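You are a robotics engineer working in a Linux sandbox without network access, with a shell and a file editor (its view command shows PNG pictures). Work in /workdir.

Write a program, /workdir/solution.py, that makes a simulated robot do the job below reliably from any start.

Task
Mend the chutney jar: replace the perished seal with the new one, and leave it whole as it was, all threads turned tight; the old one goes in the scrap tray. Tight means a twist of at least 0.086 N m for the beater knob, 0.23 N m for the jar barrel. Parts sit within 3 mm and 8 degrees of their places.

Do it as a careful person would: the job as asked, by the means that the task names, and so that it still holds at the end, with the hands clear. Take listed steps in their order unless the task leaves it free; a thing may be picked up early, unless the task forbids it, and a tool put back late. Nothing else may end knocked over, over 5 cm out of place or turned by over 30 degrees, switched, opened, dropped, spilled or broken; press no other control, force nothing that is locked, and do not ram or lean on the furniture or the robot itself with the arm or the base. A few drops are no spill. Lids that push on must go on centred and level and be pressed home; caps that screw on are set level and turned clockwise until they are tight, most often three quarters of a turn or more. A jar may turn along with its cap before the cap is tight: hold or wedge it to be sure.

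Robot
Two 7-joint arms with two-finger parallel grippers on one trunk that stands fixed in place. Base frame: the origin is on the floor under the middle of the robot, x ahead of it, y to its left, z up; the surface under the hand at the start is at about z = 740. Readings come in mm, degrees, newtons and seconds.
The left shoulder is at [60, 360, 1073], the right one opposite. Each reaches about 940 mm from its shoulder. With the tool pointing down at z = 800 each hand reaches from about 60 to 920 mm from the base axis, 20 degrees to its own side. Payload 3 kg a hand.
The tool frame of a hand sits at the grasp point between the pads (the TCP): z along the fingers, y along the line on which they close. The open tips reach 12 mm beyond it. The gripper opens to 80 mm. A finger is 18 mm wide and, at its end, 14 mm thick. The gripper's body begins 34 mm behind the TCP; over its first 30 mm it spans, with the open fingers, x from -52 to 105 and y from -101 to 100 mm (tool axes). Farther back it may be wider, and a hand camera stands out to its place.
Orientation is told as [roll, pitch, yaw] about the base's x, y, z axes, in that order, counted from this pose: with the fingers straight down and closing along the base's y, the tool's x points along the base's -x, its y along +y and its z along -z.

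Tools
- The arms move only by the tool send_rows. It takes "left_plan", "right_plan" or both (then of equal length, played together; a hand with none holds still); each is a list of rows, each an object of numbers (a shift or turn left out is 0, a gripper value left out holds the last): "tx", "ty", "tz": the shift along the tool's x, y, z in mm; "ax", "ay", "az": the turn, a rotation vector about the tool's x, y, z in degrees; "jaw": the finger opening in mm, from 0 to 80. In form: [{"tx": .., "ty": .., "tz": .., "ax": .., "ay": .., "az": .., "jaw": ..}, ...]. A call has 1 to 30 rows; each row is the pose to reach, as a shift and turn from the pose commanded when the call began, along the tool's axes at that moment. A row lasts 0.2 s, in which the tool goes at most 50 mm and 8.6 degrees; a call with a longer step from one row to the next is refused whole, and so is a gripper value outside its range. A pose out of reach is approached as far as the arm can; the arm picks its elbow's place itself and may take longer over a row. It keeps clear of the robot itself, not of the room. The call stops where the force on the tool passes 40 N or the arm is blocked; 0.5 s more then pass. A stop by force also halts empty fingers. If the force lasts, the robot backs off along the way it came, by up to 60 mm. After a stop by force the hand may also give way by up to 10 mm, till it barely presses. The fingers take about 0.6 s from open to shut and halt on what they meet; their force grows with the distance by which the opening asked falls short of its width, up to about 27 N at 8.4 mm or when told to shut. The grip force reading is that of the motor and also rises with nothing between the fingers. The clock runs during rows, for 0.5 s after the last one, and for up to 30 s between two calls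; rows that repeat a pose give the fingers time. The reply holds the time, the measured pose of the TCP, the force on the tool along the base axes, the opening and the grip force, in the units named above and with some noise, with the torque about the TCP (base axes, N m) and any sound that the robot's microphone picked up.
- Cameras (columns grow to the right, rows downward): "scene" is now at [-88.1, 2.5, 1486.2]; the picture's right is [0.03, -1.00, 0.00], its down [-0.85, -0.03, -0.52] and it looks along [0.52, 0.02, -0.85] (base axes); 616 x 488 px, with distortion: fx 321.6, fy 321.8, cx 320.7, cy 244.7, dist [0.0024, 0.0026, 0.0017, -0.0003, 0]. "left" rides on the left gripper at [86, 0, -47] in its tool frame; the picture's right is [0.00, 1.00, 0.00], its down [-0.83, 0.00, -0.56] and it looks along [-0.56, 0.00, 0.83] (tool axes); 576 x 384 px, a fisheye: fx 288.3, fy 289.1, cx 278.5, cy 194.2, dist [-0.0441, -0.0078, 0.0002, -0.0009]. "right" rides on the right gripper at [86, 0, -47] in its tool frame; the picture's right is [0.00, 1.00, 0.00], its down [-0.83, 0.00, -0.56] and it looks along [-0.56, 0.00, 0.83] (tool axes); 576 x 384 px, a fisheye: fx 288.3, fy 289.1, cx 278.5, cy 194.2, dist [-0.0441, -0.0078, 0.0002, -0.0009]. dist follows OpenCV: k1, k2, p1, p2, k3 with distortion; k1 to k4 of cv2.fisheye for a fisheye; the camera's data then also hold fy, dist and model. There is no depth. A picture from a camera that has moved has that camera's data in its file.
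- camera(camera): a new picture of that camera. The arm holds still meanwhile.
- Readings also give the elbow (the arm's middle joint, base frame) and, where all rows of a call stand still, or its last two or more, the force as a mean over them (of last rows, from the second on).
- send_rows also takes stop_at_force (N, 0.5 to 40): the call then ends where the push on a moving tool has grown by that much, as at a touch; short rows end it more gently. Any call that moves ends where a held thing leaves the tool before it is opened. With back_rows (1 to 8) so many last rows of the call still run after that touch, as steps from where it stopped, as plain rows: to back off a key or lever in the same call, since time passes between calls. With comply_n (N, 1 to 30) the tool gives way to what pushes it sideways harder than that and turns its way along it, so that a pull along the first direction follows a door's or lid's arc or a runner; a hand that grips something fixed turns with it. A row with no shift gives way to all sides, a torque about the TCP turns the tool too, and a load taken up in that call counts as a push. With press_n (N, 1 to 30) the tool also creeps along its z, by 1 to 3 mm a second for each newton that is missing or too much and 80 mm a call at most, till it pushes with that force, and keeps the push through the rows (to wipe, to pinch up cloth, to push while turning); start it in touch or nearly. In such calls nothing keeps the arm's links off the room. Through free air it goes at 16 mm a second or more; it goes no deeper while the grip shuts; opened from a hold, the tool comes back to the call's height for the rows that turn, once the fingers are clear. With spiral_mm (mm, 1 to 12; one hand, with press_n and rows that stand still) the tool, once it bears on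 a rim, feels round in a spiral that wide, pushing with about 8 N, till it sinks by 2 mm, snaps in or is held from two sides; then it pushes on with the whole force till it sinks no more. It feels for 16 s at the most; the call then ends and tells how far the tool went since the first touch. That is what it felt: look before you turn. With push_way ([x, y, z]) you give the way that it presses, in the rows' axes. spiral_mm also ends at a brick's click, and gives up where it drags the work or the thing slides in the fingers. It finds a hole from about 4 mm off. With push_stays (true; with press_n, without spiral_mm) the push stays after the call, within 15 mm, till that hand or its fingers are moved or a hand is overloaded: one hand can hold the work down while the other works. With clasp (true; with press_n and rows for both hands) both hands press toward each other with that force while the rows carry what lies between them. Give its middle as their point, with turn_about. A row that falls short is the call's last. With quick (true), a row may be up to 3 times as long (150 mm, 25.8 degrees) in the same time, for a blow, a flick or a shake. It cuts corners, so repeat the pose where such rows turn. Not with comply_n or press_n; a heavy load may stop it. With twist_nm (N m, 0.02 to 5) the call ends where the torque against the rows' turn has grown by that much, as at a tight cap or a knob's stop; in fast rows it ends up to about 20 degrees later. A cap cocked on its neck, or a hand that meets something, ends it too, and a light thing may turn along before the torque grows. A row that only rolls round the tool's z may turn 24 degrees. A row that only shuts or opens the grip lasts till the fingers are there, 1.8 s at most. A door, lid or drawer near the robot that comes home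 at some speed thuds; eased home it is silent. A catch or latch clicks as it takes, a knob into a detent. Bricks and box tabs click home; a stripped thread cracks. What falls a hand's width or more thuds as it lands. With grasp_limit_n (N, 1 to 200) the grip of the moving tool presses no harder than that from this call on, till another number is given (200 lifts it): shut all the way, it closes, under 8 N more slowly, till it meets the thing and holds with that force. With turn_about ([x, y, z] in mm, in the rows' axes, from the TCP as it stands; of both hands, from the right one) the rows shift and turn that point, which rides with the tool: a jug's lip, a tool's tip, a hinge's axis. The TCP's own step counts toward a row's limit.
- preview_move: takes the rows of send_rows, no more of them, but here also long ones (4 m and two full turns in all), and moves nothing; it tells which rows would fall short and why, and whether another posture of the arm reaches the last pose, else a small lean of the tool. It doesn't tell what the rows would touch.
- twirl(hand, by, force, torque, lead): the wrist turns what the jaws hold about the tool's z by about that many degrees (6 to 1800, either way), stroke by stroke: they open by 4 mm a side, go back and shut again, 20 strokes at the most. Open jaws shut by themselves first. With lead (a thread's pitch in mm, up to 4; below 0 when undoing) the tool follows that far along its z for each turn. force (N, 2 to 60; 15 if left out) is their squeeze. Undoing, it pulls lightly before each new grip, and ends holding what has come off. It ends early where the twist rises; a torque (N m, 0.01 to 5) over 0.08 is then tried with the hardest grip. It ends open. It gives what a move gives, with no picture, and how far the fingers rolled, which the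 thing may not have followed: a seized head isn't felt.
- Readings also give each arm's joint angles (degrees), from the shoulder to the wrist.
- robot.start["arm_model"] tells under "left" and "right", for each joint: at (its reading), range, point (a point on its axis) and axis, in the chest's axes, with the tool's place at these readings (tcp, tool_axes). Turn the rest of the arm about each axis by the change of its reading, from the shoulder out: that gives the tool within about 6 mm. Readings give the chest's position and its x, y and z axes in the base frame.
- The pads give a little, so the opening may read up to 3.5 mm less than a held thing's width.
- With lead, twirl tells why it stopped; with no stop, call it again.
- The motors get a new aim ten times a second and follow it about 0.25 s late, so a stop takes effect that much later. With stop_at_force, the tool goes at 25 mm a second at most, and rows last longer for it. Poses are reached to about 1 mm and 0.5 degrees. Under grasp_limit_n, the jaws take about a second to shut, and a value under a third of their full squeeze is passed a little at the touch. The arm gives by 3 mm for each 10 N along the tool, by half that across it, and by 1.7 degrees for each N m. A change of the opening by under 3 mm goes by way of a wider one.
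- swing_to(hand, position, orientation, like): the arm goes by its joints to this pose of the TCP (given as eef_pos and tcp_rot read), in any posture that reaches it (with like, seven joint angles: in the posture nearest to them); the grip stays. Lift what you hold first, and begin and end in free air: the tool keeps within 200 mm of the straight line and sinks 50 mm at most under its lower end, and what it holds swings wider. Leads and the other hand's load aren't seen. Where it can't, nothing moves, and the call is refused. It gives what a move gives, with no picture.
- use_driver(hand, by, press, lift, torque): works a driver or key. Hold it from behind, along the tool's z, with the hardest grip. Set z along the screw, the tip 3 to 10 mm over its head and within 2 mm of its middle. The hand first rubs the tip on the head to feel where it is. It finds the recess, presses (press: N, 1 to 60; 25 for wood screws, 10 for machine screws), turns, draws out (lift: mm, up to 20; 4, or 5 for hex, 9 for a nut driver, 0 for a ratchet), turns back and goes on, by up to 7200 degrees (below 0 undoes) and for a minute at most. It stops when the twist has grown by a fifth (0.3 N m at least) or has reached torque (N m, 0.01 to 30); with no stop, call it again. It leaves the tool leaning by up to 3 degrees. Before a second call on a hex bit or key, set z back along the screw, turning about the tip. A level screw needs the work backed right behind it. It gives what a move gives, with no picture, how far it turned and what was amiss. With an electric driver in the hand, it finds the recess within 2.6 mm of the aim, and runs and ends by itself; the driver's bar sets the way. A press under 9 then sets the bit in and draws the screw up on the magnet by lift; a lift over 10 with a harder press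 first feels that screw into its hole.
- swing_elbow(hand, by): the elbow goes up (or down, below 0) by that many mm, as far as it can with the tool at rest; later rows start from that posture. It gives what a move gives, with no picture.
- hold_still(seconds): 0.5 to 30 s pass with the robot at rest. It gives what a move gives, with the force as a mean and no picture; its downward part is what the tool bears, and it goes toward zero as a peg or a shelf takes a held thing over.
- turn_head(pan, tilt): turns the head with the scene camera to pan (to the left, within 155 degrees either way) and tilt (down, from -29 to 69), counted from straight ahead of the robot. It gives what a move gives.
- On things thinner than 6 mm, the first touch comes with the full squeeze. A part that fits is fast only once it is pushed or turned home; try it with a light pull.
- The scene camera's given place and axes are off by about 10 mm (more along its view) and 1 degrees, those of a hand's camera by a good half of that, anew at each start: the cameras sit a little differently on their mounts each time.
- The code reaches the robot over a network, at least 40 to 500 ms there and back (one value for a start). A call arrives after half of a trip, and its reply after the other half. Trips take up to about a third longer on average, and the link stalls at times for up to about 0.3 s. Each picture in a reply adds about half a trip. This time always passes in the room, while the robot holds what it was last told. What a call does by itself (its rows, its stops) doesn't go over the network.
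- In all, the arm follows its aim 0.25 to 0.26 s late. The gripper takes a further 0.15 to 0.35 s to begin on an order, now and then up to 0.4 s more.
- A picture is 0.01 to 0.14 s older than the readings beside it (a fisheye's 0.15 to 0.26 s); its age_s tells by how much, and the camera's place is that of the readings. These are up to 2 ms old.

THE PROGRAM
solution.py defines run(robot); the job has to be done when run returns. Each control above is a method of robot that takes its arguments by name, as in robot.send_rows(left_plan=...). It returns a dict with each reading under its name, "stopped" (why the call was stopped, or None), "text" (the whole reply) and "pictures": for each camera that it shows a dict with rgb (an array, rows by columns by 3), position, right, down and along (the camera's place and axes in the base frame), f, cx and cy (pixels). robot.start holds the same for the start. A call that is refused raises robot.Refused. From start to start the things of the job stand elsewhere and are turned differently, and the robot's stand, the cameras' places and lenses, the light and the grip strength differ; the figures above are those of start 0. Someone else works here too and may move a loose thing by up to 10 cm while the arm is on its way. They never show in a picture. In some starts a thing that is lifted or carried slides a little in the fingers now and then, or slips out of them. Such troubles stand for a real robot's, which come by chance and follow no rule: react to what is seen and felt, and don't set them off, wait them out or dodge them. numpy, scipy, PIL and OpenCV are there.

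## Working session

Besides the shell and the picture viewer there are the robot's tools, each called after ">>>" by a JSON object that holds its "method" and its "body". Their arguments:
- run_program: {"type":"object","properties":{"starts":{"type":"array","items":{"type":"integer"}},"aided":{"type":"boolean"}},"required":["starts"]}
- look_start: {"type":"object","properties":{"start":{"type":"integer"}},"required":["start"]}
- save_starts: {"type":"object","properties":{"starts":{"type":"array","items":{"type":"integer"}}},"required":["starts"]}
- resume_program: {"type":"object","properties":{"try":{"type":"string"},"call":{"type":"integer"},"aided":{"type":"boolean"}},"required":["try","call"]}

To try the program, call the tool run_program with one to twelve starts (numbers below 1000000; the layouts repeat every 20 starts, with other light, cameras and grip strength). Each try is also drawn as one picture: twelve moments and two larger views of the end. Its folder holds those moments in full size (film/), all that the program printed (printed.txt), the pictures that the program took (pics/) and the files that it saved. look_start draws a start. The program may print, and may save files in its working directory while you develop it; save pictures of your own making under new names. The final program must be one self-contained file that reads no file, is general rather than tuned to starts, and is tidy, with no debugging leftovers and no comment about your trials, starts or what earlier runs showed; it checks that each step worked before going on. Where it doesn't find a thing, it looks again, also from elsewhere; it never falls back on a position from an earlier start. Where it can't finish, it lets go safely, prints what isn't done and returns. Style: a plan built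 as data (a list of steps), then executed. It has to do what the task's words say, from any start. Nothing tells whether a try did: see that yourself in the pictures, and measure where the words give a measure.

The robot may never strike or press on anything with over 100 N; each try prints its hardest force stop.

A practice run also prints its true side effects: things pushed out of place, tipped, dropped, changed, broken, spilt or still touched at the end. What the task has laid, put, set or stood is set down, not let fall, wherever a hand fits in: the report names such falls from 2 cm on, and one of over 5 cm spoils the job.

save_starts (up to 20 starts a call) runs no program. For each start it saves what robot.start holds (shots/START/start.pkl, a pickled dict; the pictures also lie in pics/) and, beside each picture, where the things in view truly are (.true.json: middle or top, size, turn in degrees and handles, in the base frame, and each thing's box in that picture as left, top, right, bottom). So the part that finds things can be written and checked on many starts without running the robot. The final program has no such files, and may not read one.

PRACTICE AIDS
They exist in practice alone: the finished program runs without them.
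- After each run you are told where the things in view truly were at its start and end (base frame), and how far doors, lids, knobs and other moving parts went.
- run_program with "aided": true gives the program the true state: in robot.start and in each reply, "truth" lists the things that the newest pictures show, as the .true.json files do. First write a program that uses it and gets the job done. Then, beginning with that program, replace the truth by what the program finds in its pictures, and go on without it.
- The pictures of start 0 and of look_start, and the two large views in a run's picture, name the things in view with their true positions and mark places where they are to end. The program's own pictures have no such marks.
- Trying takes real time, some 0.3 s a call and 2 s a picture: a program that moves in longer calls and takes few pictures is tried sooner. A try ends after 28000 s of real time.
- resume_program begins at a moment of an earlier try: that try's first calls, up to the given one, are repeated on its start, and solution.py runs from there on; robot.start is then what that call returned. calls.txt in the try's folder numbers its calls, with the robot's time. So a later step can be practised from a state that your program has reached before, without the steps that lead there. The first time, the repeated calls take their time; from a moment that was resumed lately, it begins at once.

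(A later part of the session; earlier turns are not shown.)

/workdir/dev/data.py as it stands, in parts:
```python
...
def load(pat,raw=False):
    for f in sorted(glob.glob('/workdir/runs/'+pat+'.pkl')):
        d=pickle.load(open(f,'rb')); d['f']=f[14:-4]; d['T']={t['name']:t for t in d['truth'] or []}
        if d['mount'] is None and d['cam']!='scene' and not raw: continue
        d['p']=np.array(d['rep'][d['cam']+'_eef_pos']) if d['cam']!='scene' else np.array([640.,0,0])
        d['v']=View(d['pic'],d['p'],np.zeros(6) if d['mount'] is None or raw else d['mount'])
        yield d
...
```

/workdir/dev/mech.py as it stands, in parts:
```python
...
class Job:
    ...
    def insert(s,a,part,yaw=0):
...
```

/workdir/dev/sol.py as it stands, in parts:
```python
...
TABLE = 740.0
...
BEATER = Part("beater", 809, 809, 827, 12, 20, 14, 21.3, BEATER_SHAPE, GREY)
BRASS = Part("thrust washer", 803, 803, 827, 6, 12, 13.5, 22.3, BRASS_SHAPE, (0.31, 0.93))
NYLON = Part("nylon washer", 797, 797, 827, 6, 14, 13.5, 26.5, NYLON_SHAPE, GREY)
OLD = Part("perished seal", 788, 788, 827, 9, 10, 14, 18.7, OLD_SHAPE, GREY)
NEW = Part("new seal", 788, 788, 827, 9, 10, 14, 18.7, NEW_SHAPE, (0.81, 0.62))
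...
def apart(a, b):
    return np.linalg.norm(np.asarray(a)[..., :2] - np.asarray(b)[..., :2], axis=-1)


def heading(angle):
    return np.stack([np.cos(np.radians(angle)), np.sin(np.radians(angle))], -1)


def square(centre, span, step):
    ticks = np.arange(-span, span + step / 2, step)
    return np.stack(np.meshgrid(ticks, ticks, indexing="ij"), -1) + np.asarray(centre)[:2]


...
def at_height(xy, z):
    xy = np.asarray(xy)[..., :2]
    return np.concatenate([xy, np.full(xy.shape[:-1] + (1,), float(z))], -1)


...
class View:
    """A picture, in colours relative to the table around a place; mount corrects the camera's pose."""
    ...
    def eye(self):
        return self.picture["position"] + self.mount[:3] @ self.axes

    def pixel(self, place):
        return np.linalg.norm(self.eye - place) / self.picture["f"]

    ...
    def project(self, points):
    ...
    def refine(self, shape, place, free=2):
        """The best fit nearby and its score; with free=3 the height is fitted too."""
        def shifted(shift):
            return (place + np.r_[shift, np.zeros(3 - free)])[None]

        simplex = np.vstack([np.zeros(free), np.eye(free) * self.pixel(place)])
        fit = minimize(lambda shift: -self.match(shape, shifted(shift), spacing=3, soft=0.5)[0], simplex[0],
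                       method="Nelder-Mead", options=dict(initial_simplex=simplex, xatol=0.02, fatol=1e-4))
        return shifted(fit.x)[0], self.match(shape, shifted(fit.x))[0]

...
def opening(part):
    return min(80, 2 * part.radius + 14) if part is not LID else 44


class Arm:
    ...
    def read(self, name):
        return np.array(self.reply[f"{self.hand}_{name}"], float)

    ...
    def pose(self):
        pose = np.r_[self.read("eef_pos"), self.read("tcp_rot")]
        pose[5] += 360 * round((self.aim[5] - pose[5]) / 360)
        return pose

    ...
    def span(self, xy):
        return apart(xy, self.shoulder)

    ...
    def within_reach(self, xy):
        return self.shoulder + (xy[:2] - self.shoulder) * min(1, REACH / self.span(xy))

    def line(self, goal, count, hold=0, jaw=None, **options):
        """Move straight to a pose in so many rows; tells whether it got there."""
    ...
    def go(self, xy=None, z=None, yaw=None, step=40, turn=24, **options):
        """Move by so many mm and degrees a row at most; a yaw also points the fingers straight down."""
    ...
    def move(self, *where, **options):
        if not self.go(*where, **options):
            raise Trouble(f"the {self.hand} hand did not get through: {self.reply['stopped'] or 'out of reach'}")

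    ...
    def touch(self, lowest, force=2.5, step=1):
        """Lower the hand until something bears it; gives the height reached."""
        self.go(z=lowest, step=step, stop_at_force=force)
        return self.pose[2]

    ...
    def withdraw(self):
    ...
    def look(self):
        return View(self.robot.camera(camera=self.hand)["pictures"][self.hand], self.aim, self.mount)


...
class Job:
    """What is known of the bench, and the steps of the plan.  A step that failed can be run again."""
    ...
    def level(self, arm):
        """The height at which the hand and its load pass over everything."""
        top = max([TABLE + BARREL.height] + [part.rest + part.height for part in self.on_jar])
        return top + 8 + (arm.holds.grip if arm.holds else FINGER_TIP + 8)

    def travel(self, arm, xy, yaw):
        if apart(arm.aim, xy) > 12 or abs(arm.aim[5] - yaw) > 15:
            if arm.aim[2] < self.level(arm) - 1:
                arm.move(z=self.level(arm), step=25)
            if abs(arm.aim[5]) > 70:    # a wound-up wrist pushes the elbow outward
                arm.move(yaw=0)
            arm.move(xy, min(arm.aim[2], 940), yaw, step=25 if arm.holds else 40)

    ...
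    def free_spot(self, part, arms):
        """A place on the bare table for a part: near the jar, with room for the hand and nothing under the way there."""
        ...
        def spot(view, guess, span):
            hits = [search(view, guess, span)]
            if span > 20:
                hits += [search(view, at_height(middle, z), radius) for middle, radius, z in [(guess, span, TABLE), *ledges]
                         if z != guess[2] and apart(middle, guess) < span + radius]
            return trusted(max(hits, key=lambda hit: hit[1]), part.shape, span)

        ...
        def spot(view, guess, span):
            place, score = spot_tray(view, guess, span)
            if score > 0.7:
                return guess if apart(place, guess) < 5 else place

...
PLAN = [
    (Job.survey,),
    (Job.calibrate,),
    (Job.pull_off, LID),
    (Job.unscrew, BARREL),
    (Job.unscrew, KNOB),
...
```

View /workdir/tmp/a.png

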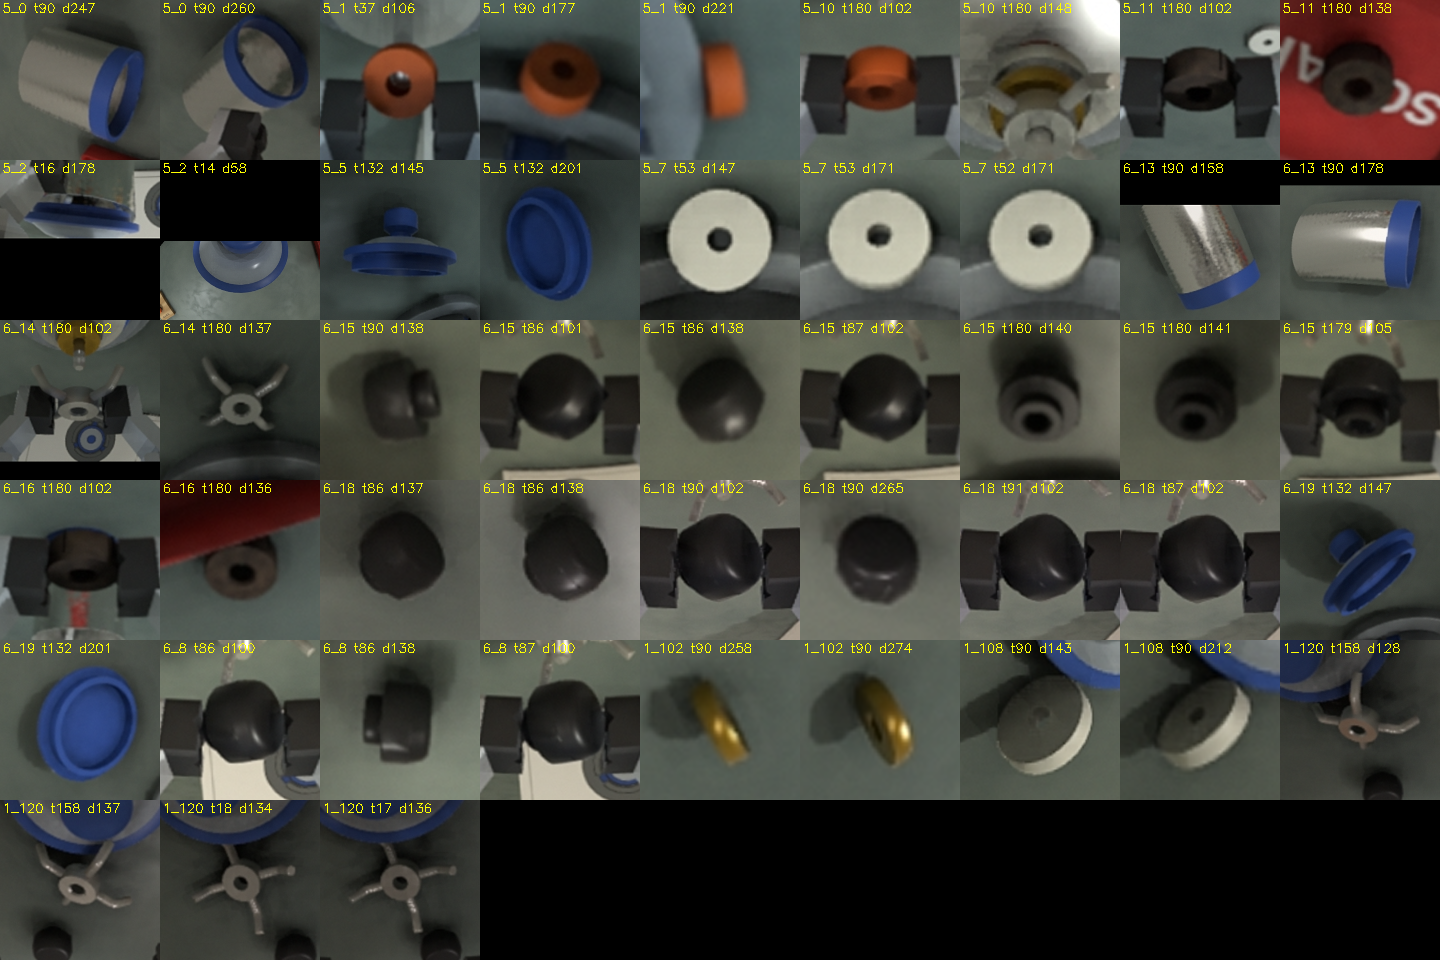

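```bash
cd /workdir && cat > dev/opts.py <<'E'
import sol, numpy as np
def probe(robot):
    job=sol.Job(robot); arm=job.right
    print([ (j['range']) for j in robot.start['arm_model']['right']['joints']] if 'joints' in robot.start['arm_model']['right'] else robot.start['arm_model']['right'])
    job.left.withdraw(); arm.withdraw()
    xy=np.array([500.,-200.])
    for jaw in (22,50):
        arm.move(xy,860,0,jaw=jaw)
        out=[]
        for p in ((-60,-50,-40,-30,-20,30,40,50,60,70,80) if jaw==22 else (-40,-30,50,60)):
            goal=np.r_[xy,860,0,p,0]
            ok=arm.line(goal,int(abs(goal-arm.aim).max()/8)+1,hold=1)
            arm.touch(742,step=3,force=2)
            out.append(f"p{p}:{arm.pose[2]-740:.0f}({arm.pose[4]:.0f},{'ok' if ok else 'X'},F{arm.read('ft_force')[2]:.0f},j{arm.read('joint angles')[4:].round().astype(int)})")
            arm.go(z=860)
        print(jaw,*out)
sol.run=probe
E
```

```text
(no output)
```

>>> {"method": "run_program", "body": {"starts": [124], "aided": true}}

```text
start 124: the program ran to its end; ended at 176 s after 61 calls; force stops 1, the hardest at 40 N; side effects: none; picture: runs/032_start124/film.png
truly, at the start (base frame, mm): jar holder middle [726.0, -48.0, 754.0], turned -56.0 degrees; jar foot middle [722.0, -51.0, 790.0], turned -56.0 degrees; new seal middle [711.0, 297.0, 760.0], turned -91.0 degrees; jar barrel middle [726.0, -48.0, 822.0], turned -56.0 degrees; chutney jar lid middle [726.0, -48.0, 879.0], turned -56.0 degrees; scrap top [721.0, -268.0, 744.0], turned -118.0 degrees; spares board middle [711.0, 297.0, 751.0], turned -91.0 degrees; scrap tray middle [721.0, -268.0, 751.0], turned -118.0 degrees; chutney jar leaflet middle [971.0, 205.0, 873.0], turned -79.0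 degrees
truly, at the end (base frame, mm): jar holder middle [726.0, -48.0, 754.0], turned -56.0 degrees; jar foot middle [723.0, -50.0, 790.0], turned -55.0 degrees; new seal middle [711.0, 297.0, 760.0], turned -91.0 degrees; jar barrel middle [727.0, -48.0, 822.0], turned -55.0 degrees; chutney jar lid middle [727.0, -48.0, 879.0], turned -55.0 degrees; scrap top [721.0, -268.0, 744.0], turned -118.0 degrees; scrap tray middle [721.0, -268.0, 751.0], turned -118.0 degrees
{'at': [13.89, -13.47, 7.76, 136.24, 2.16, 57.12, 20.25], 'range': [[-164.0, 164.0], [-99.0, 99.0], [-164.0, 164.0], [6.0, 174.0], [-164.0, 164.0], [-33.0, 179.0], [-209.0, 119.0]], 'point': [[60.0, -360.0, 0.0], [60.0, -360.0, 0.0], [-11.5, -377.7, 307.3], [63.0, -347.8, 326.3], [406.5, -217.6, 187.1], [406.5, -217.6, 187.1], [489.0, -187.1, 80.2]], 'axis': [[0.0, 0.0, 1.0], [-0.2401, 0.9708, 0.0], [-0.2261, -0.0559, 0.9725], [-0.3654, 0.9303, -0.0315], [0.7878, 0.2911, -0.5428], [-0.3464, 0.9381, 0.0002], [0.0, 0.0002, -1.0]], 'slides': [False, False, False, False, False, False, False], 'tcp': [489.0, -187.1, -19.8], 'tool_axes': [[-1.0, -0.0003, 0.0], [-0.0003, 1.0, 0.0002], [0.0, 0.0002, -1.0]]}
22 p-60:54(-60,ok,F-0,j[164  24 -49]) p-50:15(-50,ok,F0,j[158  29 -52]) p-40:15(-40,ok,F-1,j[144  34 -51]) p-30:15(-30,ok,F-0,j[129  37 -48]) p-20:14(-20,ok,F-0,j[114  40 -43]) p30:15(30,ok,F1,j[ 61  82 -22]) p40:15(40,ok,F0,j[ 55  92 -20]) p50:15(50,ok,F1,j[ 51 102 -18]) p60:22(60,ok,F0,j[ 47 112 -16]) p70:33(70,ok,F0,j[ 44 123 -14]) p80:62(79,ok,F0,j[ 41 135 -12])
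50 p-40:15(-40,ok,F-0,j[147  27 -64]) p-30:15(-30,ok,F0,j[130  27 -59]) p50:14(50,ok,F1,j[ 47  99 -16]) p60:23(60,ok,F0,j[ 43 110 -14])
 ; real min 2
```

```bash
cd /workdir && rm dev/opts.py && nproc && grep -n "STOP.*40\|F \[[-0-9.,]*[0-9][0-9]\.[0-9]" runs/032_start124/log.txt | cut -c1-200 | head -5; python3 - <<'E'
import pickle,collections,numpy as np
rows=pickle.load(open('tmp/toppled.pkl','rb'))
g=collections.defaultdict(list)
for r in rows: g[(r[0].split('/')[1],r[1],r[3])].append(r)
for k,v in g.items():
    if len(v)<4: continue
    out=[]
    for r in v[:9]:
        d=pickle.load(open(r[0],'rb')); h=d['cam']; p=d['rep'][h+'_eef_pos']; y=d['rep'][h+'_tcp_rot'][2]
        out.append(f"{r[0].split('/')[2][:3]}:{np.linalg.norm(np.array(p[:2])-r[2][:2]):.0f}/{p[2]:.0f}/{y:.0f}")
    print(k[0],k[1][-6:],k[2],*out)
E
```

```text
2
13:13  r {stop_: 2} t 39.0 p [499.6,-200.6,755.3] r [-0.2,-39.7,0.2] F [0.2,-0.2,-0.8] Tz -0.02 w 22.2 0.0 e [-6,-40,1065] STOP row 8  j [114,84,-59,140,144,34,-51]
17:17  r {stop_: 2} t 50.3 p [499.8,-200.4,755.2] r [0.1,-29.9,0.1] F [0.4,0.0,-0.2] Tz 0.02 w 22.2 0.0 e [26,-38,1113] STOP row 7 the force on the tool passed its limit at 40 N (the readings are from
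21:21  r {stop_: 2} t 61.8 p [498.8,-200.2,754.3] r [-0.2,-20.2,0.3] F [0.4,-0.7,-0.2] Tz -0.01 w 22.2 0.1 e [59,-41,1151] STOP row 8  j [104,70,-62,139,114,40,-43]
025_start0 barrel 90 582:137/920/0 587:139/883/-25 590:139/890/-0 593:182/897/-0 596:182/890/0 599:203/897/0 602:203/890/0 604:213/897/0 607:213/890/0
025_start1 w seal 90 320:62/805/-90 323:61/891/0 326:62/890/-90 329:61/890/-160 332:180/890/0 335:148/891/0 338:63/890/0 343:61/805/-90 346:61/890/0
025_start10 w seal 180 336:24/860/-0 341:24/804/-180 346:2/803/-90 371:0/865/-0 384:323/800/0 393:323/859/0 397:324/802/0 408:324/801/0 417:1/863/0
025_start11 d seal 180 352:22/804/90 357:1/803/90 368:4/861/90 372:3/804/90 374:1/803/90 401:1/874/0 408:2/808/30 413:523/821/0 415:520/821/0
025_start11 washer 90 490:484/858/-0 509:485/852/-0 512:484/888/-0 515:483/889/90 518:483/889/160 521:562/889/0 524:585/890/0 527:426/888/0 530:402/888/0
025_start2 ar lid 14 061:88/896/90 064:88/896/160 067:168/896/-0 070:205/897/-0 073:129/896/-0
025_start5 ar lid 132 051:34/922/0 055:34/836/0 058:35/896/-0 061:34/896/90 065:4/836/30 068:4/896/-0 071:4/896/90 075:2/836/30 078:2/896/-0
025_start7 washer 53 245:23/861/-40 250:24/804/-90 253:24/890/-0 256:5/851/-90 258:1/851/-90 264:1/853/-90
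025_start7 washer 52 269:1/852/-90 274:1/853/-90 279:1/854/-90 284:1/853/-90
025_start9 r knob 86 169:274/865/40 179:416/853/-25 182:416/891/0 192:356/855/0 195:356/892/0 204:468/890/0 207:430/892/0 213:347/891/0 222:450/891/0
026_start13 barrel 90 490:82/884/-0 493:81/890/-0 496:82/891/90 499:82/890/160 502:201/890/-0 505:130/891/0 508:44/891/0 511:91/890/0 516:82/883/60
026_start14 beater 180 211:34/849/12 233:34/806/-0 237:3/806/-25 239:3/806/-25 260:2/807/-25 634:0/854/32 646:187/813/0 656:3/858/-0 733:317/882/0
026_start15 r knob 90 479:109/856/-0 492:108/853/90 497:243/853/-90 500:243/890/0 503:243/890/90 506:243/890/160 509:363/890/-0 512:268/891/0 515:122/890/0
026_start15 r knob 86 528:5/812/60 530:1/812/60 543:2/813/60 554:1/859/-0 620:3/813/60 695:1/813/120
026_start15 r knob 180 708:79/854/0 723:80/853/120 728:1/813/90 744:2/813/120 749:14/812/120 759:24/813/-180 764:2/812/180
026_start16 d seal 180 242:79/852/-0 246:78/801/-0 249:78/887/-0 252:4/802/60 255:3/889/0 262:3/804/60 265:1/889/0 272:2/804/60 278:1/804/60
026_start18 r knob 86 170:217/855/94 186:217/852/-0 189:217/890/-0 192:216/890/90 195:216/891/160 198:320/891/0 204:206/853/0 207:204/890/0 210:204/890/90
026_start18 r knob 90 243:154/860/0 259:152/859/-0 278:153/860/0 295:150/858/0 304:145/875/0 306:142/876/0 312:142/808/0 317:431/819/0 321:433/820/0
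026_start19 ar lid 132 544:65/913/-0 555:65/884/30 558:65/901/-0 561:65/900/90 564:66/901/160 567:177/900/0 570:98/901/0 573:77/901/0 576:165/899/0
026_start8 r knob 86 184:204/854/132 203:205/888/0 206:204/889/90 209:204/889/160 212:278/890/-0 215:317/890/-0 218:185/890/-0 221:110/888/-0 224:3/812/-0
031_start102 washer 90 383:196/853/0 386:196/891/0 389:197/890/90 392:196/890/160 395:114/891/-0 398:253/889/0 401:316/890/0 404:223/891/0 423:196/853/60
031_start108 washer 90 230:65/802/0 233:64/892/0 236:65/891/90 239:65/891/160 242:55/891/0 245:133/890/0 248:185/894/0 251:135/890/0 256:65/802/60
031_start120 beater 158 344:140/853/-0 347:139/889/-0 350:139/890/90 353:139/890/160 356:54/890/0 359:7/806/0 369:5/807/180 374:9/806/150 376:8/807/150
```

```bash
cd /workdir && cat > dev/fall.py <<'E'
import numpy as np, cv2
from functools import lru_cache
from scipy import ndimage
from scipy.optimize import minimize
import sol
from sol import heading, at_height, square, apart, TABLE

# cylinders: radius, low, high (from the middle); bore
def solid(height, *cyl): return tuple((r, lo - height / 2, hi - height / 2) for r, lo, hi in cyl)
SOLIDS = {
 'lid': solid(39, (31, 0, 6.5), (35.2, 6.5, 11), (10.4, 26, 39)),
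 'barrel': solid(88, (34, 0, 16), (33.8, 16, 88)),
 'knob': solid(18, (7.2, 0, 5), (10.8, 5.3, 17.5), (3, 0, 5)),
 'beater': solid(8, (8.7, 0, 8), (3.27, 0, 8)),
 'thrust washer': solid(6, (11.4, 0, 6), (3.27, 0, 6)),
 'nylon washer': solid(6, (13.3, 0, 6), (3.27, 0, 6)),
 'perished seal': solid(9, (9.5, 0, 9), (3.27, 0, 9)),
 'new seal': solid(9, (9.5, 0, 9), (3.27, 0, 9)),
}

def unit(v): return v / (np.linalg.norm(v, axis=-1, keepdims=True) + 1e-9)

def direction(tilt, bearing):
    return np.r_[np.sin(np.radians(tilt)) * heading(bearing), np.cos(np.radians(tilt))]

def extent(solid, cosine):
    """How far a solid reaches from its middle in a direction at that cosine to its axis."""
    return max(r * np.sqrt(max(1 - cosine ** 2, 0)) + z * cosine for r, *ends in solid for z in ends)

@lru_cache(None)
def wire(solid, spacing):
    """Points on the rims and flanks of a solid that faces +x, and the steps between them."""
    points, steps = [], []
    for radius, low, high in solid:
        count = max(6, int(2 * np.pi * radius / spacing))
        ring = radius * heading((np.arange(count) + 0.5) * 360 / count)
        for z in (low, high):
            points.append(at_height(ring, z)); steps.append(at_height(ring[:, ::-1] * (-1, 1), 0) * 2 * np.pi / count)
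        count = max(1, int((high - low) / spacing))
        for y in (-radius, radius):
            points.append([(0, y, low + (i + 0.5) * (high - low) / count) for i in range(count)])
            steps.append([(0, 0, (high - low) / count)] * count)
    return np.vstack(points), np.vstack(steps)

def grain(self, blur, soft):
    if ('grain', blur, soft) not in self.gradients:
        rgb = cv2.GaussianBlur(self.rgb, (0, 0), blur)
        shade = cv2.GaussianBlur(self.rgb.mean(-1), (0, 0), 4).clip(0.3, 1.5)[..., None]
        down, right = np.gradient(rgb, axis=(0, 1))
        g = (right + 1j * down) * 2.5 * np.hypot(blur, 1) / shade
        size = np.sqrt((abs(g) ** 2).mean(-1)) + 1e-6
        self.gradients['grain', blur, soft] = ((g ** 2).mean(-1) / size / (size + soft)).astype(np.complex64)
    return self.gradients['grain', blur, soft]

def trace(self, solid, centres, axis, spacing, blur, soft, show=False):
    ray = self.eye - centres
    side = unit(ray - (ray @ axis)[:, None] * axis)
    frame = np.stack([side, np.cross(axis, side), np.broadcast_to(axis, side.shape)], 1)
    points, steps = wire(solid, spacing)
    way = (frame @ ray[..., None]).swapaxes(1, 2) - points + 1e-6
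    nearest = -(points * way)[..., :2].sum(-1) / (way[..., :2] ** 2).sum(-1)
    seen = True
    for radius, low, high in solid:
        a, b = (low + 0.3 - points[:, 2]) / way[..., 2], (high - 0.3 - points[:, 2]) / way[..., 2]
        first, last = np.minimum(a, b).clip(0), np.maximum(a, b)
        seen = seen & ((last < 0) | (apart(points + nearest.clip(first, last)[..., None] * way, (0, 0)) > 0.96 * radius))
    pixels = self.project(centres[:, None] + points @ frame)
    along = (self.project(centres[:, None] + (points + 0.01 * steps) @ frame) - pixels) @ (100, 100j)
    if show: return pixels[seen]
    g = grain(self, blur, soft)
    at = cv2.remap(g.view(np.float32).reshape(*g.shape, 2), pixels.astype(np.float32), None, cv2.INTER_LINEAR).view(np.complex64)[..., 0]
    inside = seen & (pixels > 0).all(-1) & (pixels < g.shape[::-1]).all(-1)
    return (-(at * along.conj() ** 2).real / (abs(along) + 1e-9) * inside).sum(1), (abs(along) * inside).sum(1)

def score(views, solid, centres, axis, spacing, blur, soft):
    parts = [trace(v, solid, centres, axis, spacing, blur, soft) for v in views]
    good, whole = np.sum(parts, 0)
    return good / (whole + 10 * solid[0][0])

POSES = {'lid': (0, 30, 132), 'barrel': (0, 90, 180), 'knob': (0, 45, 90, 180), 'beater': (0, 30, 60, 90), 'ring': (0, 45, 90)}

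def search(views, name, guess, span, verbose=False):
    solid = SOLIDS[name]; size = extent(solid, 0)
    step = max(2, size / 7); blur = step / views[0].pixel(at_height(guess, TABLE)) * 0.55
    grid = square(guess, span, step)
    busy = np.mean([ndimage.uniform_filter(cv2.remap(abs(grain(v, blur, 0.2)), v.project(at_height(grid, TABLE + size / 2)).astype(np.float32), None, 1), int(2 * size / step) + 1) for v in views], 0)
    xy = grid[busy > 0.25]
    if verbose: print('busy', len(xy), grid.shape)
    if not len(xy): return None
    hits = []
    symmetric = name not in ('lid', 'barrel', 'knob')
    for tilt in POSES.get(name, POSES['ring']):
        for bearing in range(0, 180 if tilt == 90 and symmetric else 360, 30) if tilt % 180 else [0]:
            axis = direction(tilt, bearing)
            centres = at_height(xy, TABLE + extent(solid, -axis[2]))
            s = score(views, solid, centres, axis, size / 2, blur, 0.2)
            hits.append((s.max(), centres[s.argmax()], axis))
    hits.sort(key=lambda h: -h[0])
    out = [refine(views, solid, c, a) + (s,) for s, c, a in hits[:6]]
    return sorted(out, key=lambda h: -h[0])

def refine(views, solid, centre, axis):
    size = extent(solid, 0)
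    u = unit(np.cross(axis, (0.6, 0.3, 0.7))); v = np.cross(axis, u)
    def pose(x): return centre + x[:3], unit(axis + (x[3] * u + x[4] * v) / size)
    x = np.zeros(5)
    for blur, start in ((2, 2), (0.8, 0.7)):
        fit = minimize(lambda x: -score(views, solid, pose(x)[0][None], pose(x)[1], size / 5, blur, 0.3)[0], x, method='Nelder-Mead',
                       options=dict(initial_simplex=x + np.vstack([np.zeros(5), np.eye(5) * start]), xatol=0.1, fatol=1e-3))
        x = fit.x
    return (-fit.fun, *pose(x))
E
cat > tmp/ft.py <<'E'
import sys,pickle,glob,time,numpy as np,cv2
sys.path.insert(0,'dev'); import sol,fall
np.set_printoptions(precision=1,suppress=True)
TN={'lid':'chutney jar lid','barrel':'jar barrel','knob':'beater knob','beater':'wire beater'}
CASES=[('031_start108','nylon washer',(233,236,239)),('031_start102','thrust washer',(386,389,392,395)),('025_start1','new seal',(323,326,329)),
('025_start5','lid',(58,61,68)),('026_start19','lid',(558,561,564)),('025_start7','nylon washer',(245,250,253)),('026_start13','barrel',(493,496,499)),
('026_start15','knob',(528,530,543)),('026_start15','knob',(728,744,759)),('026_start8','knob',(218,221,224)),('026_start14','beater',(211,233,237)),('031_start120','beater',(350,356,359)),('026_start16','perished seal',(249,252,255))]
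def crop(V,c,R,pts=None,S=120):
    u=V.project(c); R=R/V.pixel(c); k=S/2/R
    M=np.array([[k,0,S/2-u[0]*k],[0,k,S/2-u[1]*k]])
    im=cv2.warpAffine(np.ascontiguousarray(V.picture['rgb'][...,::-1]),M,(S,S),flags=cv2.INTER_CUBIC)
    for p in pts if pts is not None else []: 
        q=(M@[*p,1]).round().astype(int)
        if 0<=q.min() and q.max()<S: im[q[1],q[0]]=(0,255,255)
    return im
def sheet(ims,cols,out):
    S=ims[0].shape[0]; M=np.zeros((S*((len(ims)+cols-1)//cols),S*cols,3),np.uint8)
    for k,i in enumerate(ims): M[k//cols*S:k//cols*S+S,k%cols*S:k%cols*S+S]=i
    cv2.imwrite(out,M)
if __name__=='__main__':
  ims=[]
  for run,name,ns in CASES:
    ds=[pickle.load(open(glob.glob(f'runs/{run}/{n:03d}_*.pkl')[0],'rb')) for n in ns]
    t=ds[-1]['all'][TN.get(name,name)]; c=np.array(t['centre'])
    views=[sol.View(d['pic'],c,d['mount']) for d in ds]
    t0=time.time(); H=fall.search(views,name,c+(20,-30,0),110)
    s,p,a,s0=H[0]
    print(run,name[:6],'t',t['tilt'],'err',p-c,'tilt %.0f'%np.degrees(np.arccos(a[2])),'s %.2f/%.2f'%(s,s0),'others',[f'{h[0]:.2f}@{np.linalg.norm(h[1]-c):.0f}/{np.degrees(np.arccos(h[2][2])):.0f}' for h in H[1:4]],'%.0fs'%(time.time()-t0))
    for V in views[-3:]: ims.append(crop(V,p,1.5*max(fall.extent(fall.SOLIDS[name],0.6),12),fall.trace(V,fall.SOLIDS[name],p[None],a,fall.extent(fall.SOLIDS[name],0)/8,1,1,show=True)))
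  sheet(ims,12,'tmp/a.png')
E
python3 tmp/ft.py
```

```text
031_start108 nylon  t 90 err [0.7 1.2 0.2] tilt 89 s 0.42/0.26 others ['0.32@45/69', '0.30@35/60', '0.28@140/98'] 3s
031_start102 thrust t 90 err [122.6 -81.1  -1.1] tilt 45 s 0.67/0.64 others ['0.64@147/46', '0.60@157/45', '0.56@163/102'] 5s
025_start1 new se t 90 err [-0.4 -0.1 -0.6] tilt 92 s 0.37/0.36 others ['0.37@1/92', '0.33@61/56', '0.27@3/14'] 4s
025_start5 lid t 132 err [ 1.8 -0.1 -3.6] tilt 136 s 0.40/0.52 others ['0.40@4/136', '0.32@22/48', '0.31@9/150'] 3s
026_start19 lid t 132 err [ 0.7 -0.1 -0.8] tilt 132 s 0.40/0.47 others ['0.36@170/142', '0.20@174/39', '0.20@158/30'] 2s
025_start7 nylon  t 53 err [-0.1  0.6  0.9] tilt 50 s 0.57/0.43 others ['0.57@1/50', '0.57@1/51', '0.57@1/50'] 4s
026_start13 barrel t 90 err [0.9 0.2 0.9] tilt 88 s 0.33/0.27 others ['0.33@1/89', '0.11@14/90', '0.10@16/4'] 1s
026_start15 knob t 86 err [111.4 -77.8   3. ] tilt 17 s 0.58/0.76 others ['0.57@141/45', '0.56@132/42', '0.55@142/29'] 4s
026_start15 knob t 180 err [111.2  -2.7   2.5] tilt 18 s 0.33/0.32 others ['0.33@114/45', '0.30@109/31', '0.28@112/44'] 3s
026_start8 knob t 86 err [ 3.6 -0.5 -0.8] tilt 86 s 0.50/0.46 others ['0.50@4/86', '0.47@4/36', '0.46@6/48'] 4s
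026_start14 beater t 180 err [-68.5  61.4   2.1] tilt 50 s 0.26/0.30 others ['0.26@90/32', '0.25@93/54', '0.25@6/72'] 8s
031_start120 beater t 158 err [ -61.  -136.3   -1.9] tilt 54 s 0.79/0.83 others ['0.71@152/30', '0.45@151/57', '0.33@145/42'] 8s
026_start16 perish t 180 err [-0.3  1.1  0.5] tilt 2 s 0.41/0.27 others ['0.41@1/1', '0.32@3/35', '0.30@65/50'] 4s
```

View /workdir/tmp/a.png

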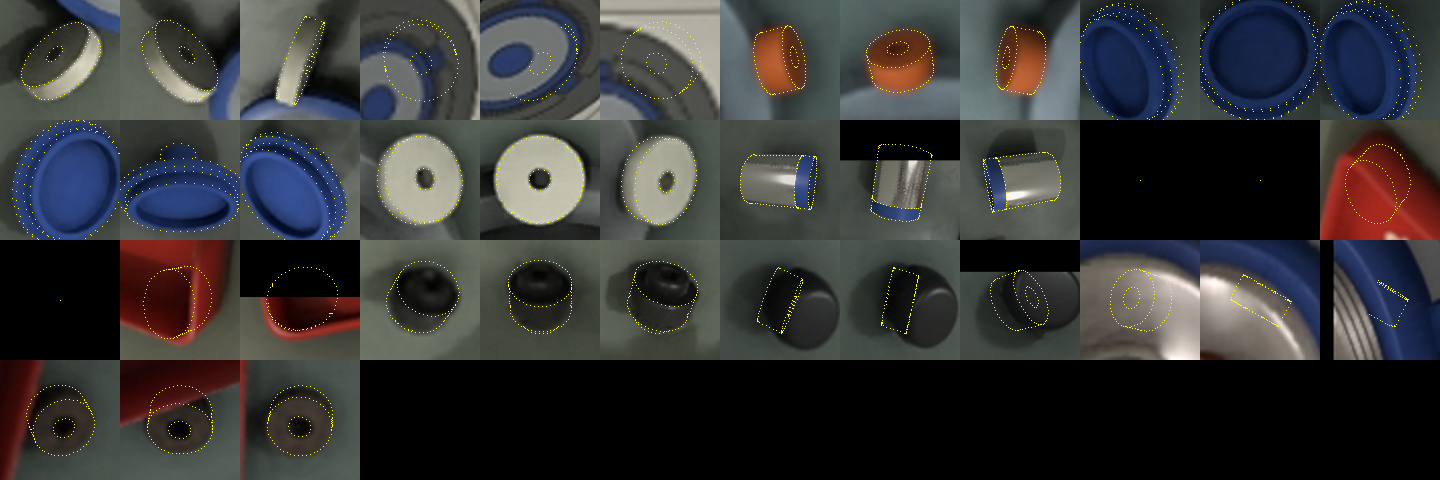

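```bash
cd /workdir && python3 - <<'E'
s=open('dev/fall.py').read()
old=s[s.index("    inside = seen &"):s.index("POSES =")]
new='''    length = np.linalg.norm(np.cross(steps, unit(way)), axis=-1) * seen
    return (-(at * np.exp(-2j * np.angle(along))).real * length).sum(1), length.sum(1)

def score(views, solid, centres, axis, spacing, blur, soft):
    good, whole = np.sum([trace(v, solid, centres, axis, spacing, blur, soft) for v in views], 0)
    return good / whole

'''
open('dev/fall.py','w').write(s.replace(old,new))
E
python3 tmp/ft.py
cat > dev/opts.py <<'E'
import sol, numpy as np
rng=np.random.default_rng(int(abs(robot.start['right_eef_pos'][0])*10+abs(robot.start['left_ft_force'][0])*1e5))
TN={'lid':'chutney jar lid','barrel':'jar barrel','knob':'beater knob','beater':'wire beater'}
def station(job,arm,xy,z,tag):
    arm.move(z=max(z,job.level(arm)),jaw=80)
    for yaw in (-50,40,130):
        arm.go(arm.within_reach(xy),max(z,job.level(arm)),-arm.side*yaw,hold=3); robot.tag=tag; arm.look()
def park(job,arm,users=()):
    part=arm.holds; spot=job.free_spot(part,{arm}); big=part in (sol.LID,sol.BARREL)
    if not big and rng.random()<0.4:
        way=spot[:2]-job.jar; spot=np.r_[job.jar+way/np.linalg.norm(way)*rng.uniform(60,85),740]; low=790
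    else: low=740+(42 if part is sol.LID else 50 if part is sol.BARREL else rng.uniform(36,60))
    yaw=-arm.side*rng.uniform(-30,90) if low<790 else None
    if yaw is None:
        b=np.degrees(np.arctan2(way[1],way[0])); yaw=(b+180)%360-180
        if abs(yaw+arm.side*40)>130: yaw=-arm.side*40; low=815
    job.travel(arm,spot,yaw)
    pitch=rng.uniform(55,68) if low<815 else 45
    if part is sol.BARREL: low=740+75; pitch=50
    goal=arm.aim.copy(); goal[4]=pitch; arm.line(goal,9)
    arm.go(z=low,step=5,stop_at_force=3); arm.jaw(sol.opening(part)); arm.go(z=job.level(arm)+20,step=15); arm.go(yaw=arm.aim[5])
    arm.go(z=900); robot.tag='x'; arm.look(); robot.camera(camera='scene')
    t=robot.truth.get(TN.get(part.name,part.name)); c=np.array(t['centre'])
    robot.say('   DROP',part.name,c,t['tilt']); brief.append(f"  {part.name[:3]}{t['tilt']}")
    job.loose[part]=np.r_[c[:2],740]
    if c[2]>700 and arm.span(c)<820:
        station(job,arm,c[:2]+rng.uniform(-70,70,2),890,'far_'+part.name.split()[0])
        station(job,arm,c[:2]+rng.uniform(-4,4,2),850,'near_'+part.name.split()[0])
sol.Job.park=park
sol.PLAN[8:]=[(sol.Job.lift_off,sol.OLD)]
sol.ATTEMPTS=2
E
```

```text
031_start108 nylon  t 90 err [0.7 1.1 0.3] tilt 89 s 0.53/0.33 others ['0.44@51/71', '0.42@32/56', '0.34@140/100'] 3s
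031_start102 thrust t 90 err [-49.1  73.5  -7.8] tilt 34 s 0.50/0.37 others ['0.49@88/34', '0.48@83/28', '0.48@1/91'] 5s
025_start1 new se t 90 err [-0.4 -0.1 -0.7] tilt 92 s 0.46/0.45 others ['0.46@1/92', '0.42@61/56', '0.35@59/52'] 4s
025_start5 lid t 132 err [ 1.8 -0.1 -3.5] tilt 136 s 0.45/0.59 others ['0.45@4/136', '0.39@14/142', '0.38@22/49'] 3s
026_start19 lid t 132 err [ 0.6 -0.1 -0.7] tilt 132 s 0.45/0.39 others ['0.45@1/132', '0.45@1/132', '0.34@23/50'] 2s
025_start7 nylon  t 53 err [-0.1  0.5  0.8] tilt 50 s 0.67/0.53 others ['0.67@1/50', '0.67@1/50', '0.67@1/50'] 5s
026_start13 barrel t 90 err [1.  0.2 0.7] tilt 88 s 0.35/0.29 others ['0.13@20/91', '0.10@12/88', '0.10@20/5'] 1s
026_start15 knob t 86 err [150.6 -36.3  -9.8] tilt 59 s 0.43/0.41 others ['0.42@59/43', '0.41@59/44', '0.36@152/33'] 5s
026_start15 knob t 180 err [ 6.1 -2.7  0. ] tilt 11 s 0.23/0.24 others ['0.20@73/43', '0.20@72/44', '0.20@73/43'] 4s
026_start8 knob t 86 err [ 3.6 -0.5 -0.6] tilt 87 s 0.59/0.50 others ['0.59@4/86', '0.56@5/45', '0.56@6/45'] 4s
026_start14 beater t 180 err [ 76.  -54.7   0.7] tilt 33 s 0.33/0.39 others ['0.30@90/56', '0.29@92/39', '0.28@148/55'] 9s
031_start120 beater t 158 err [ 0.1 -0.   1.3] tilt 20 s 0.45/0.39 others ['0.41@28/53', '0.40@9/24', '0.37@6/42'] 8s
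026_start16 perish t 180 err [-0.1  1.2  0.2] tilt 1 s 0.49/0.54 others ['0.48@2/10', '0.41@177/41', '0.38@164/38'] 4s
```

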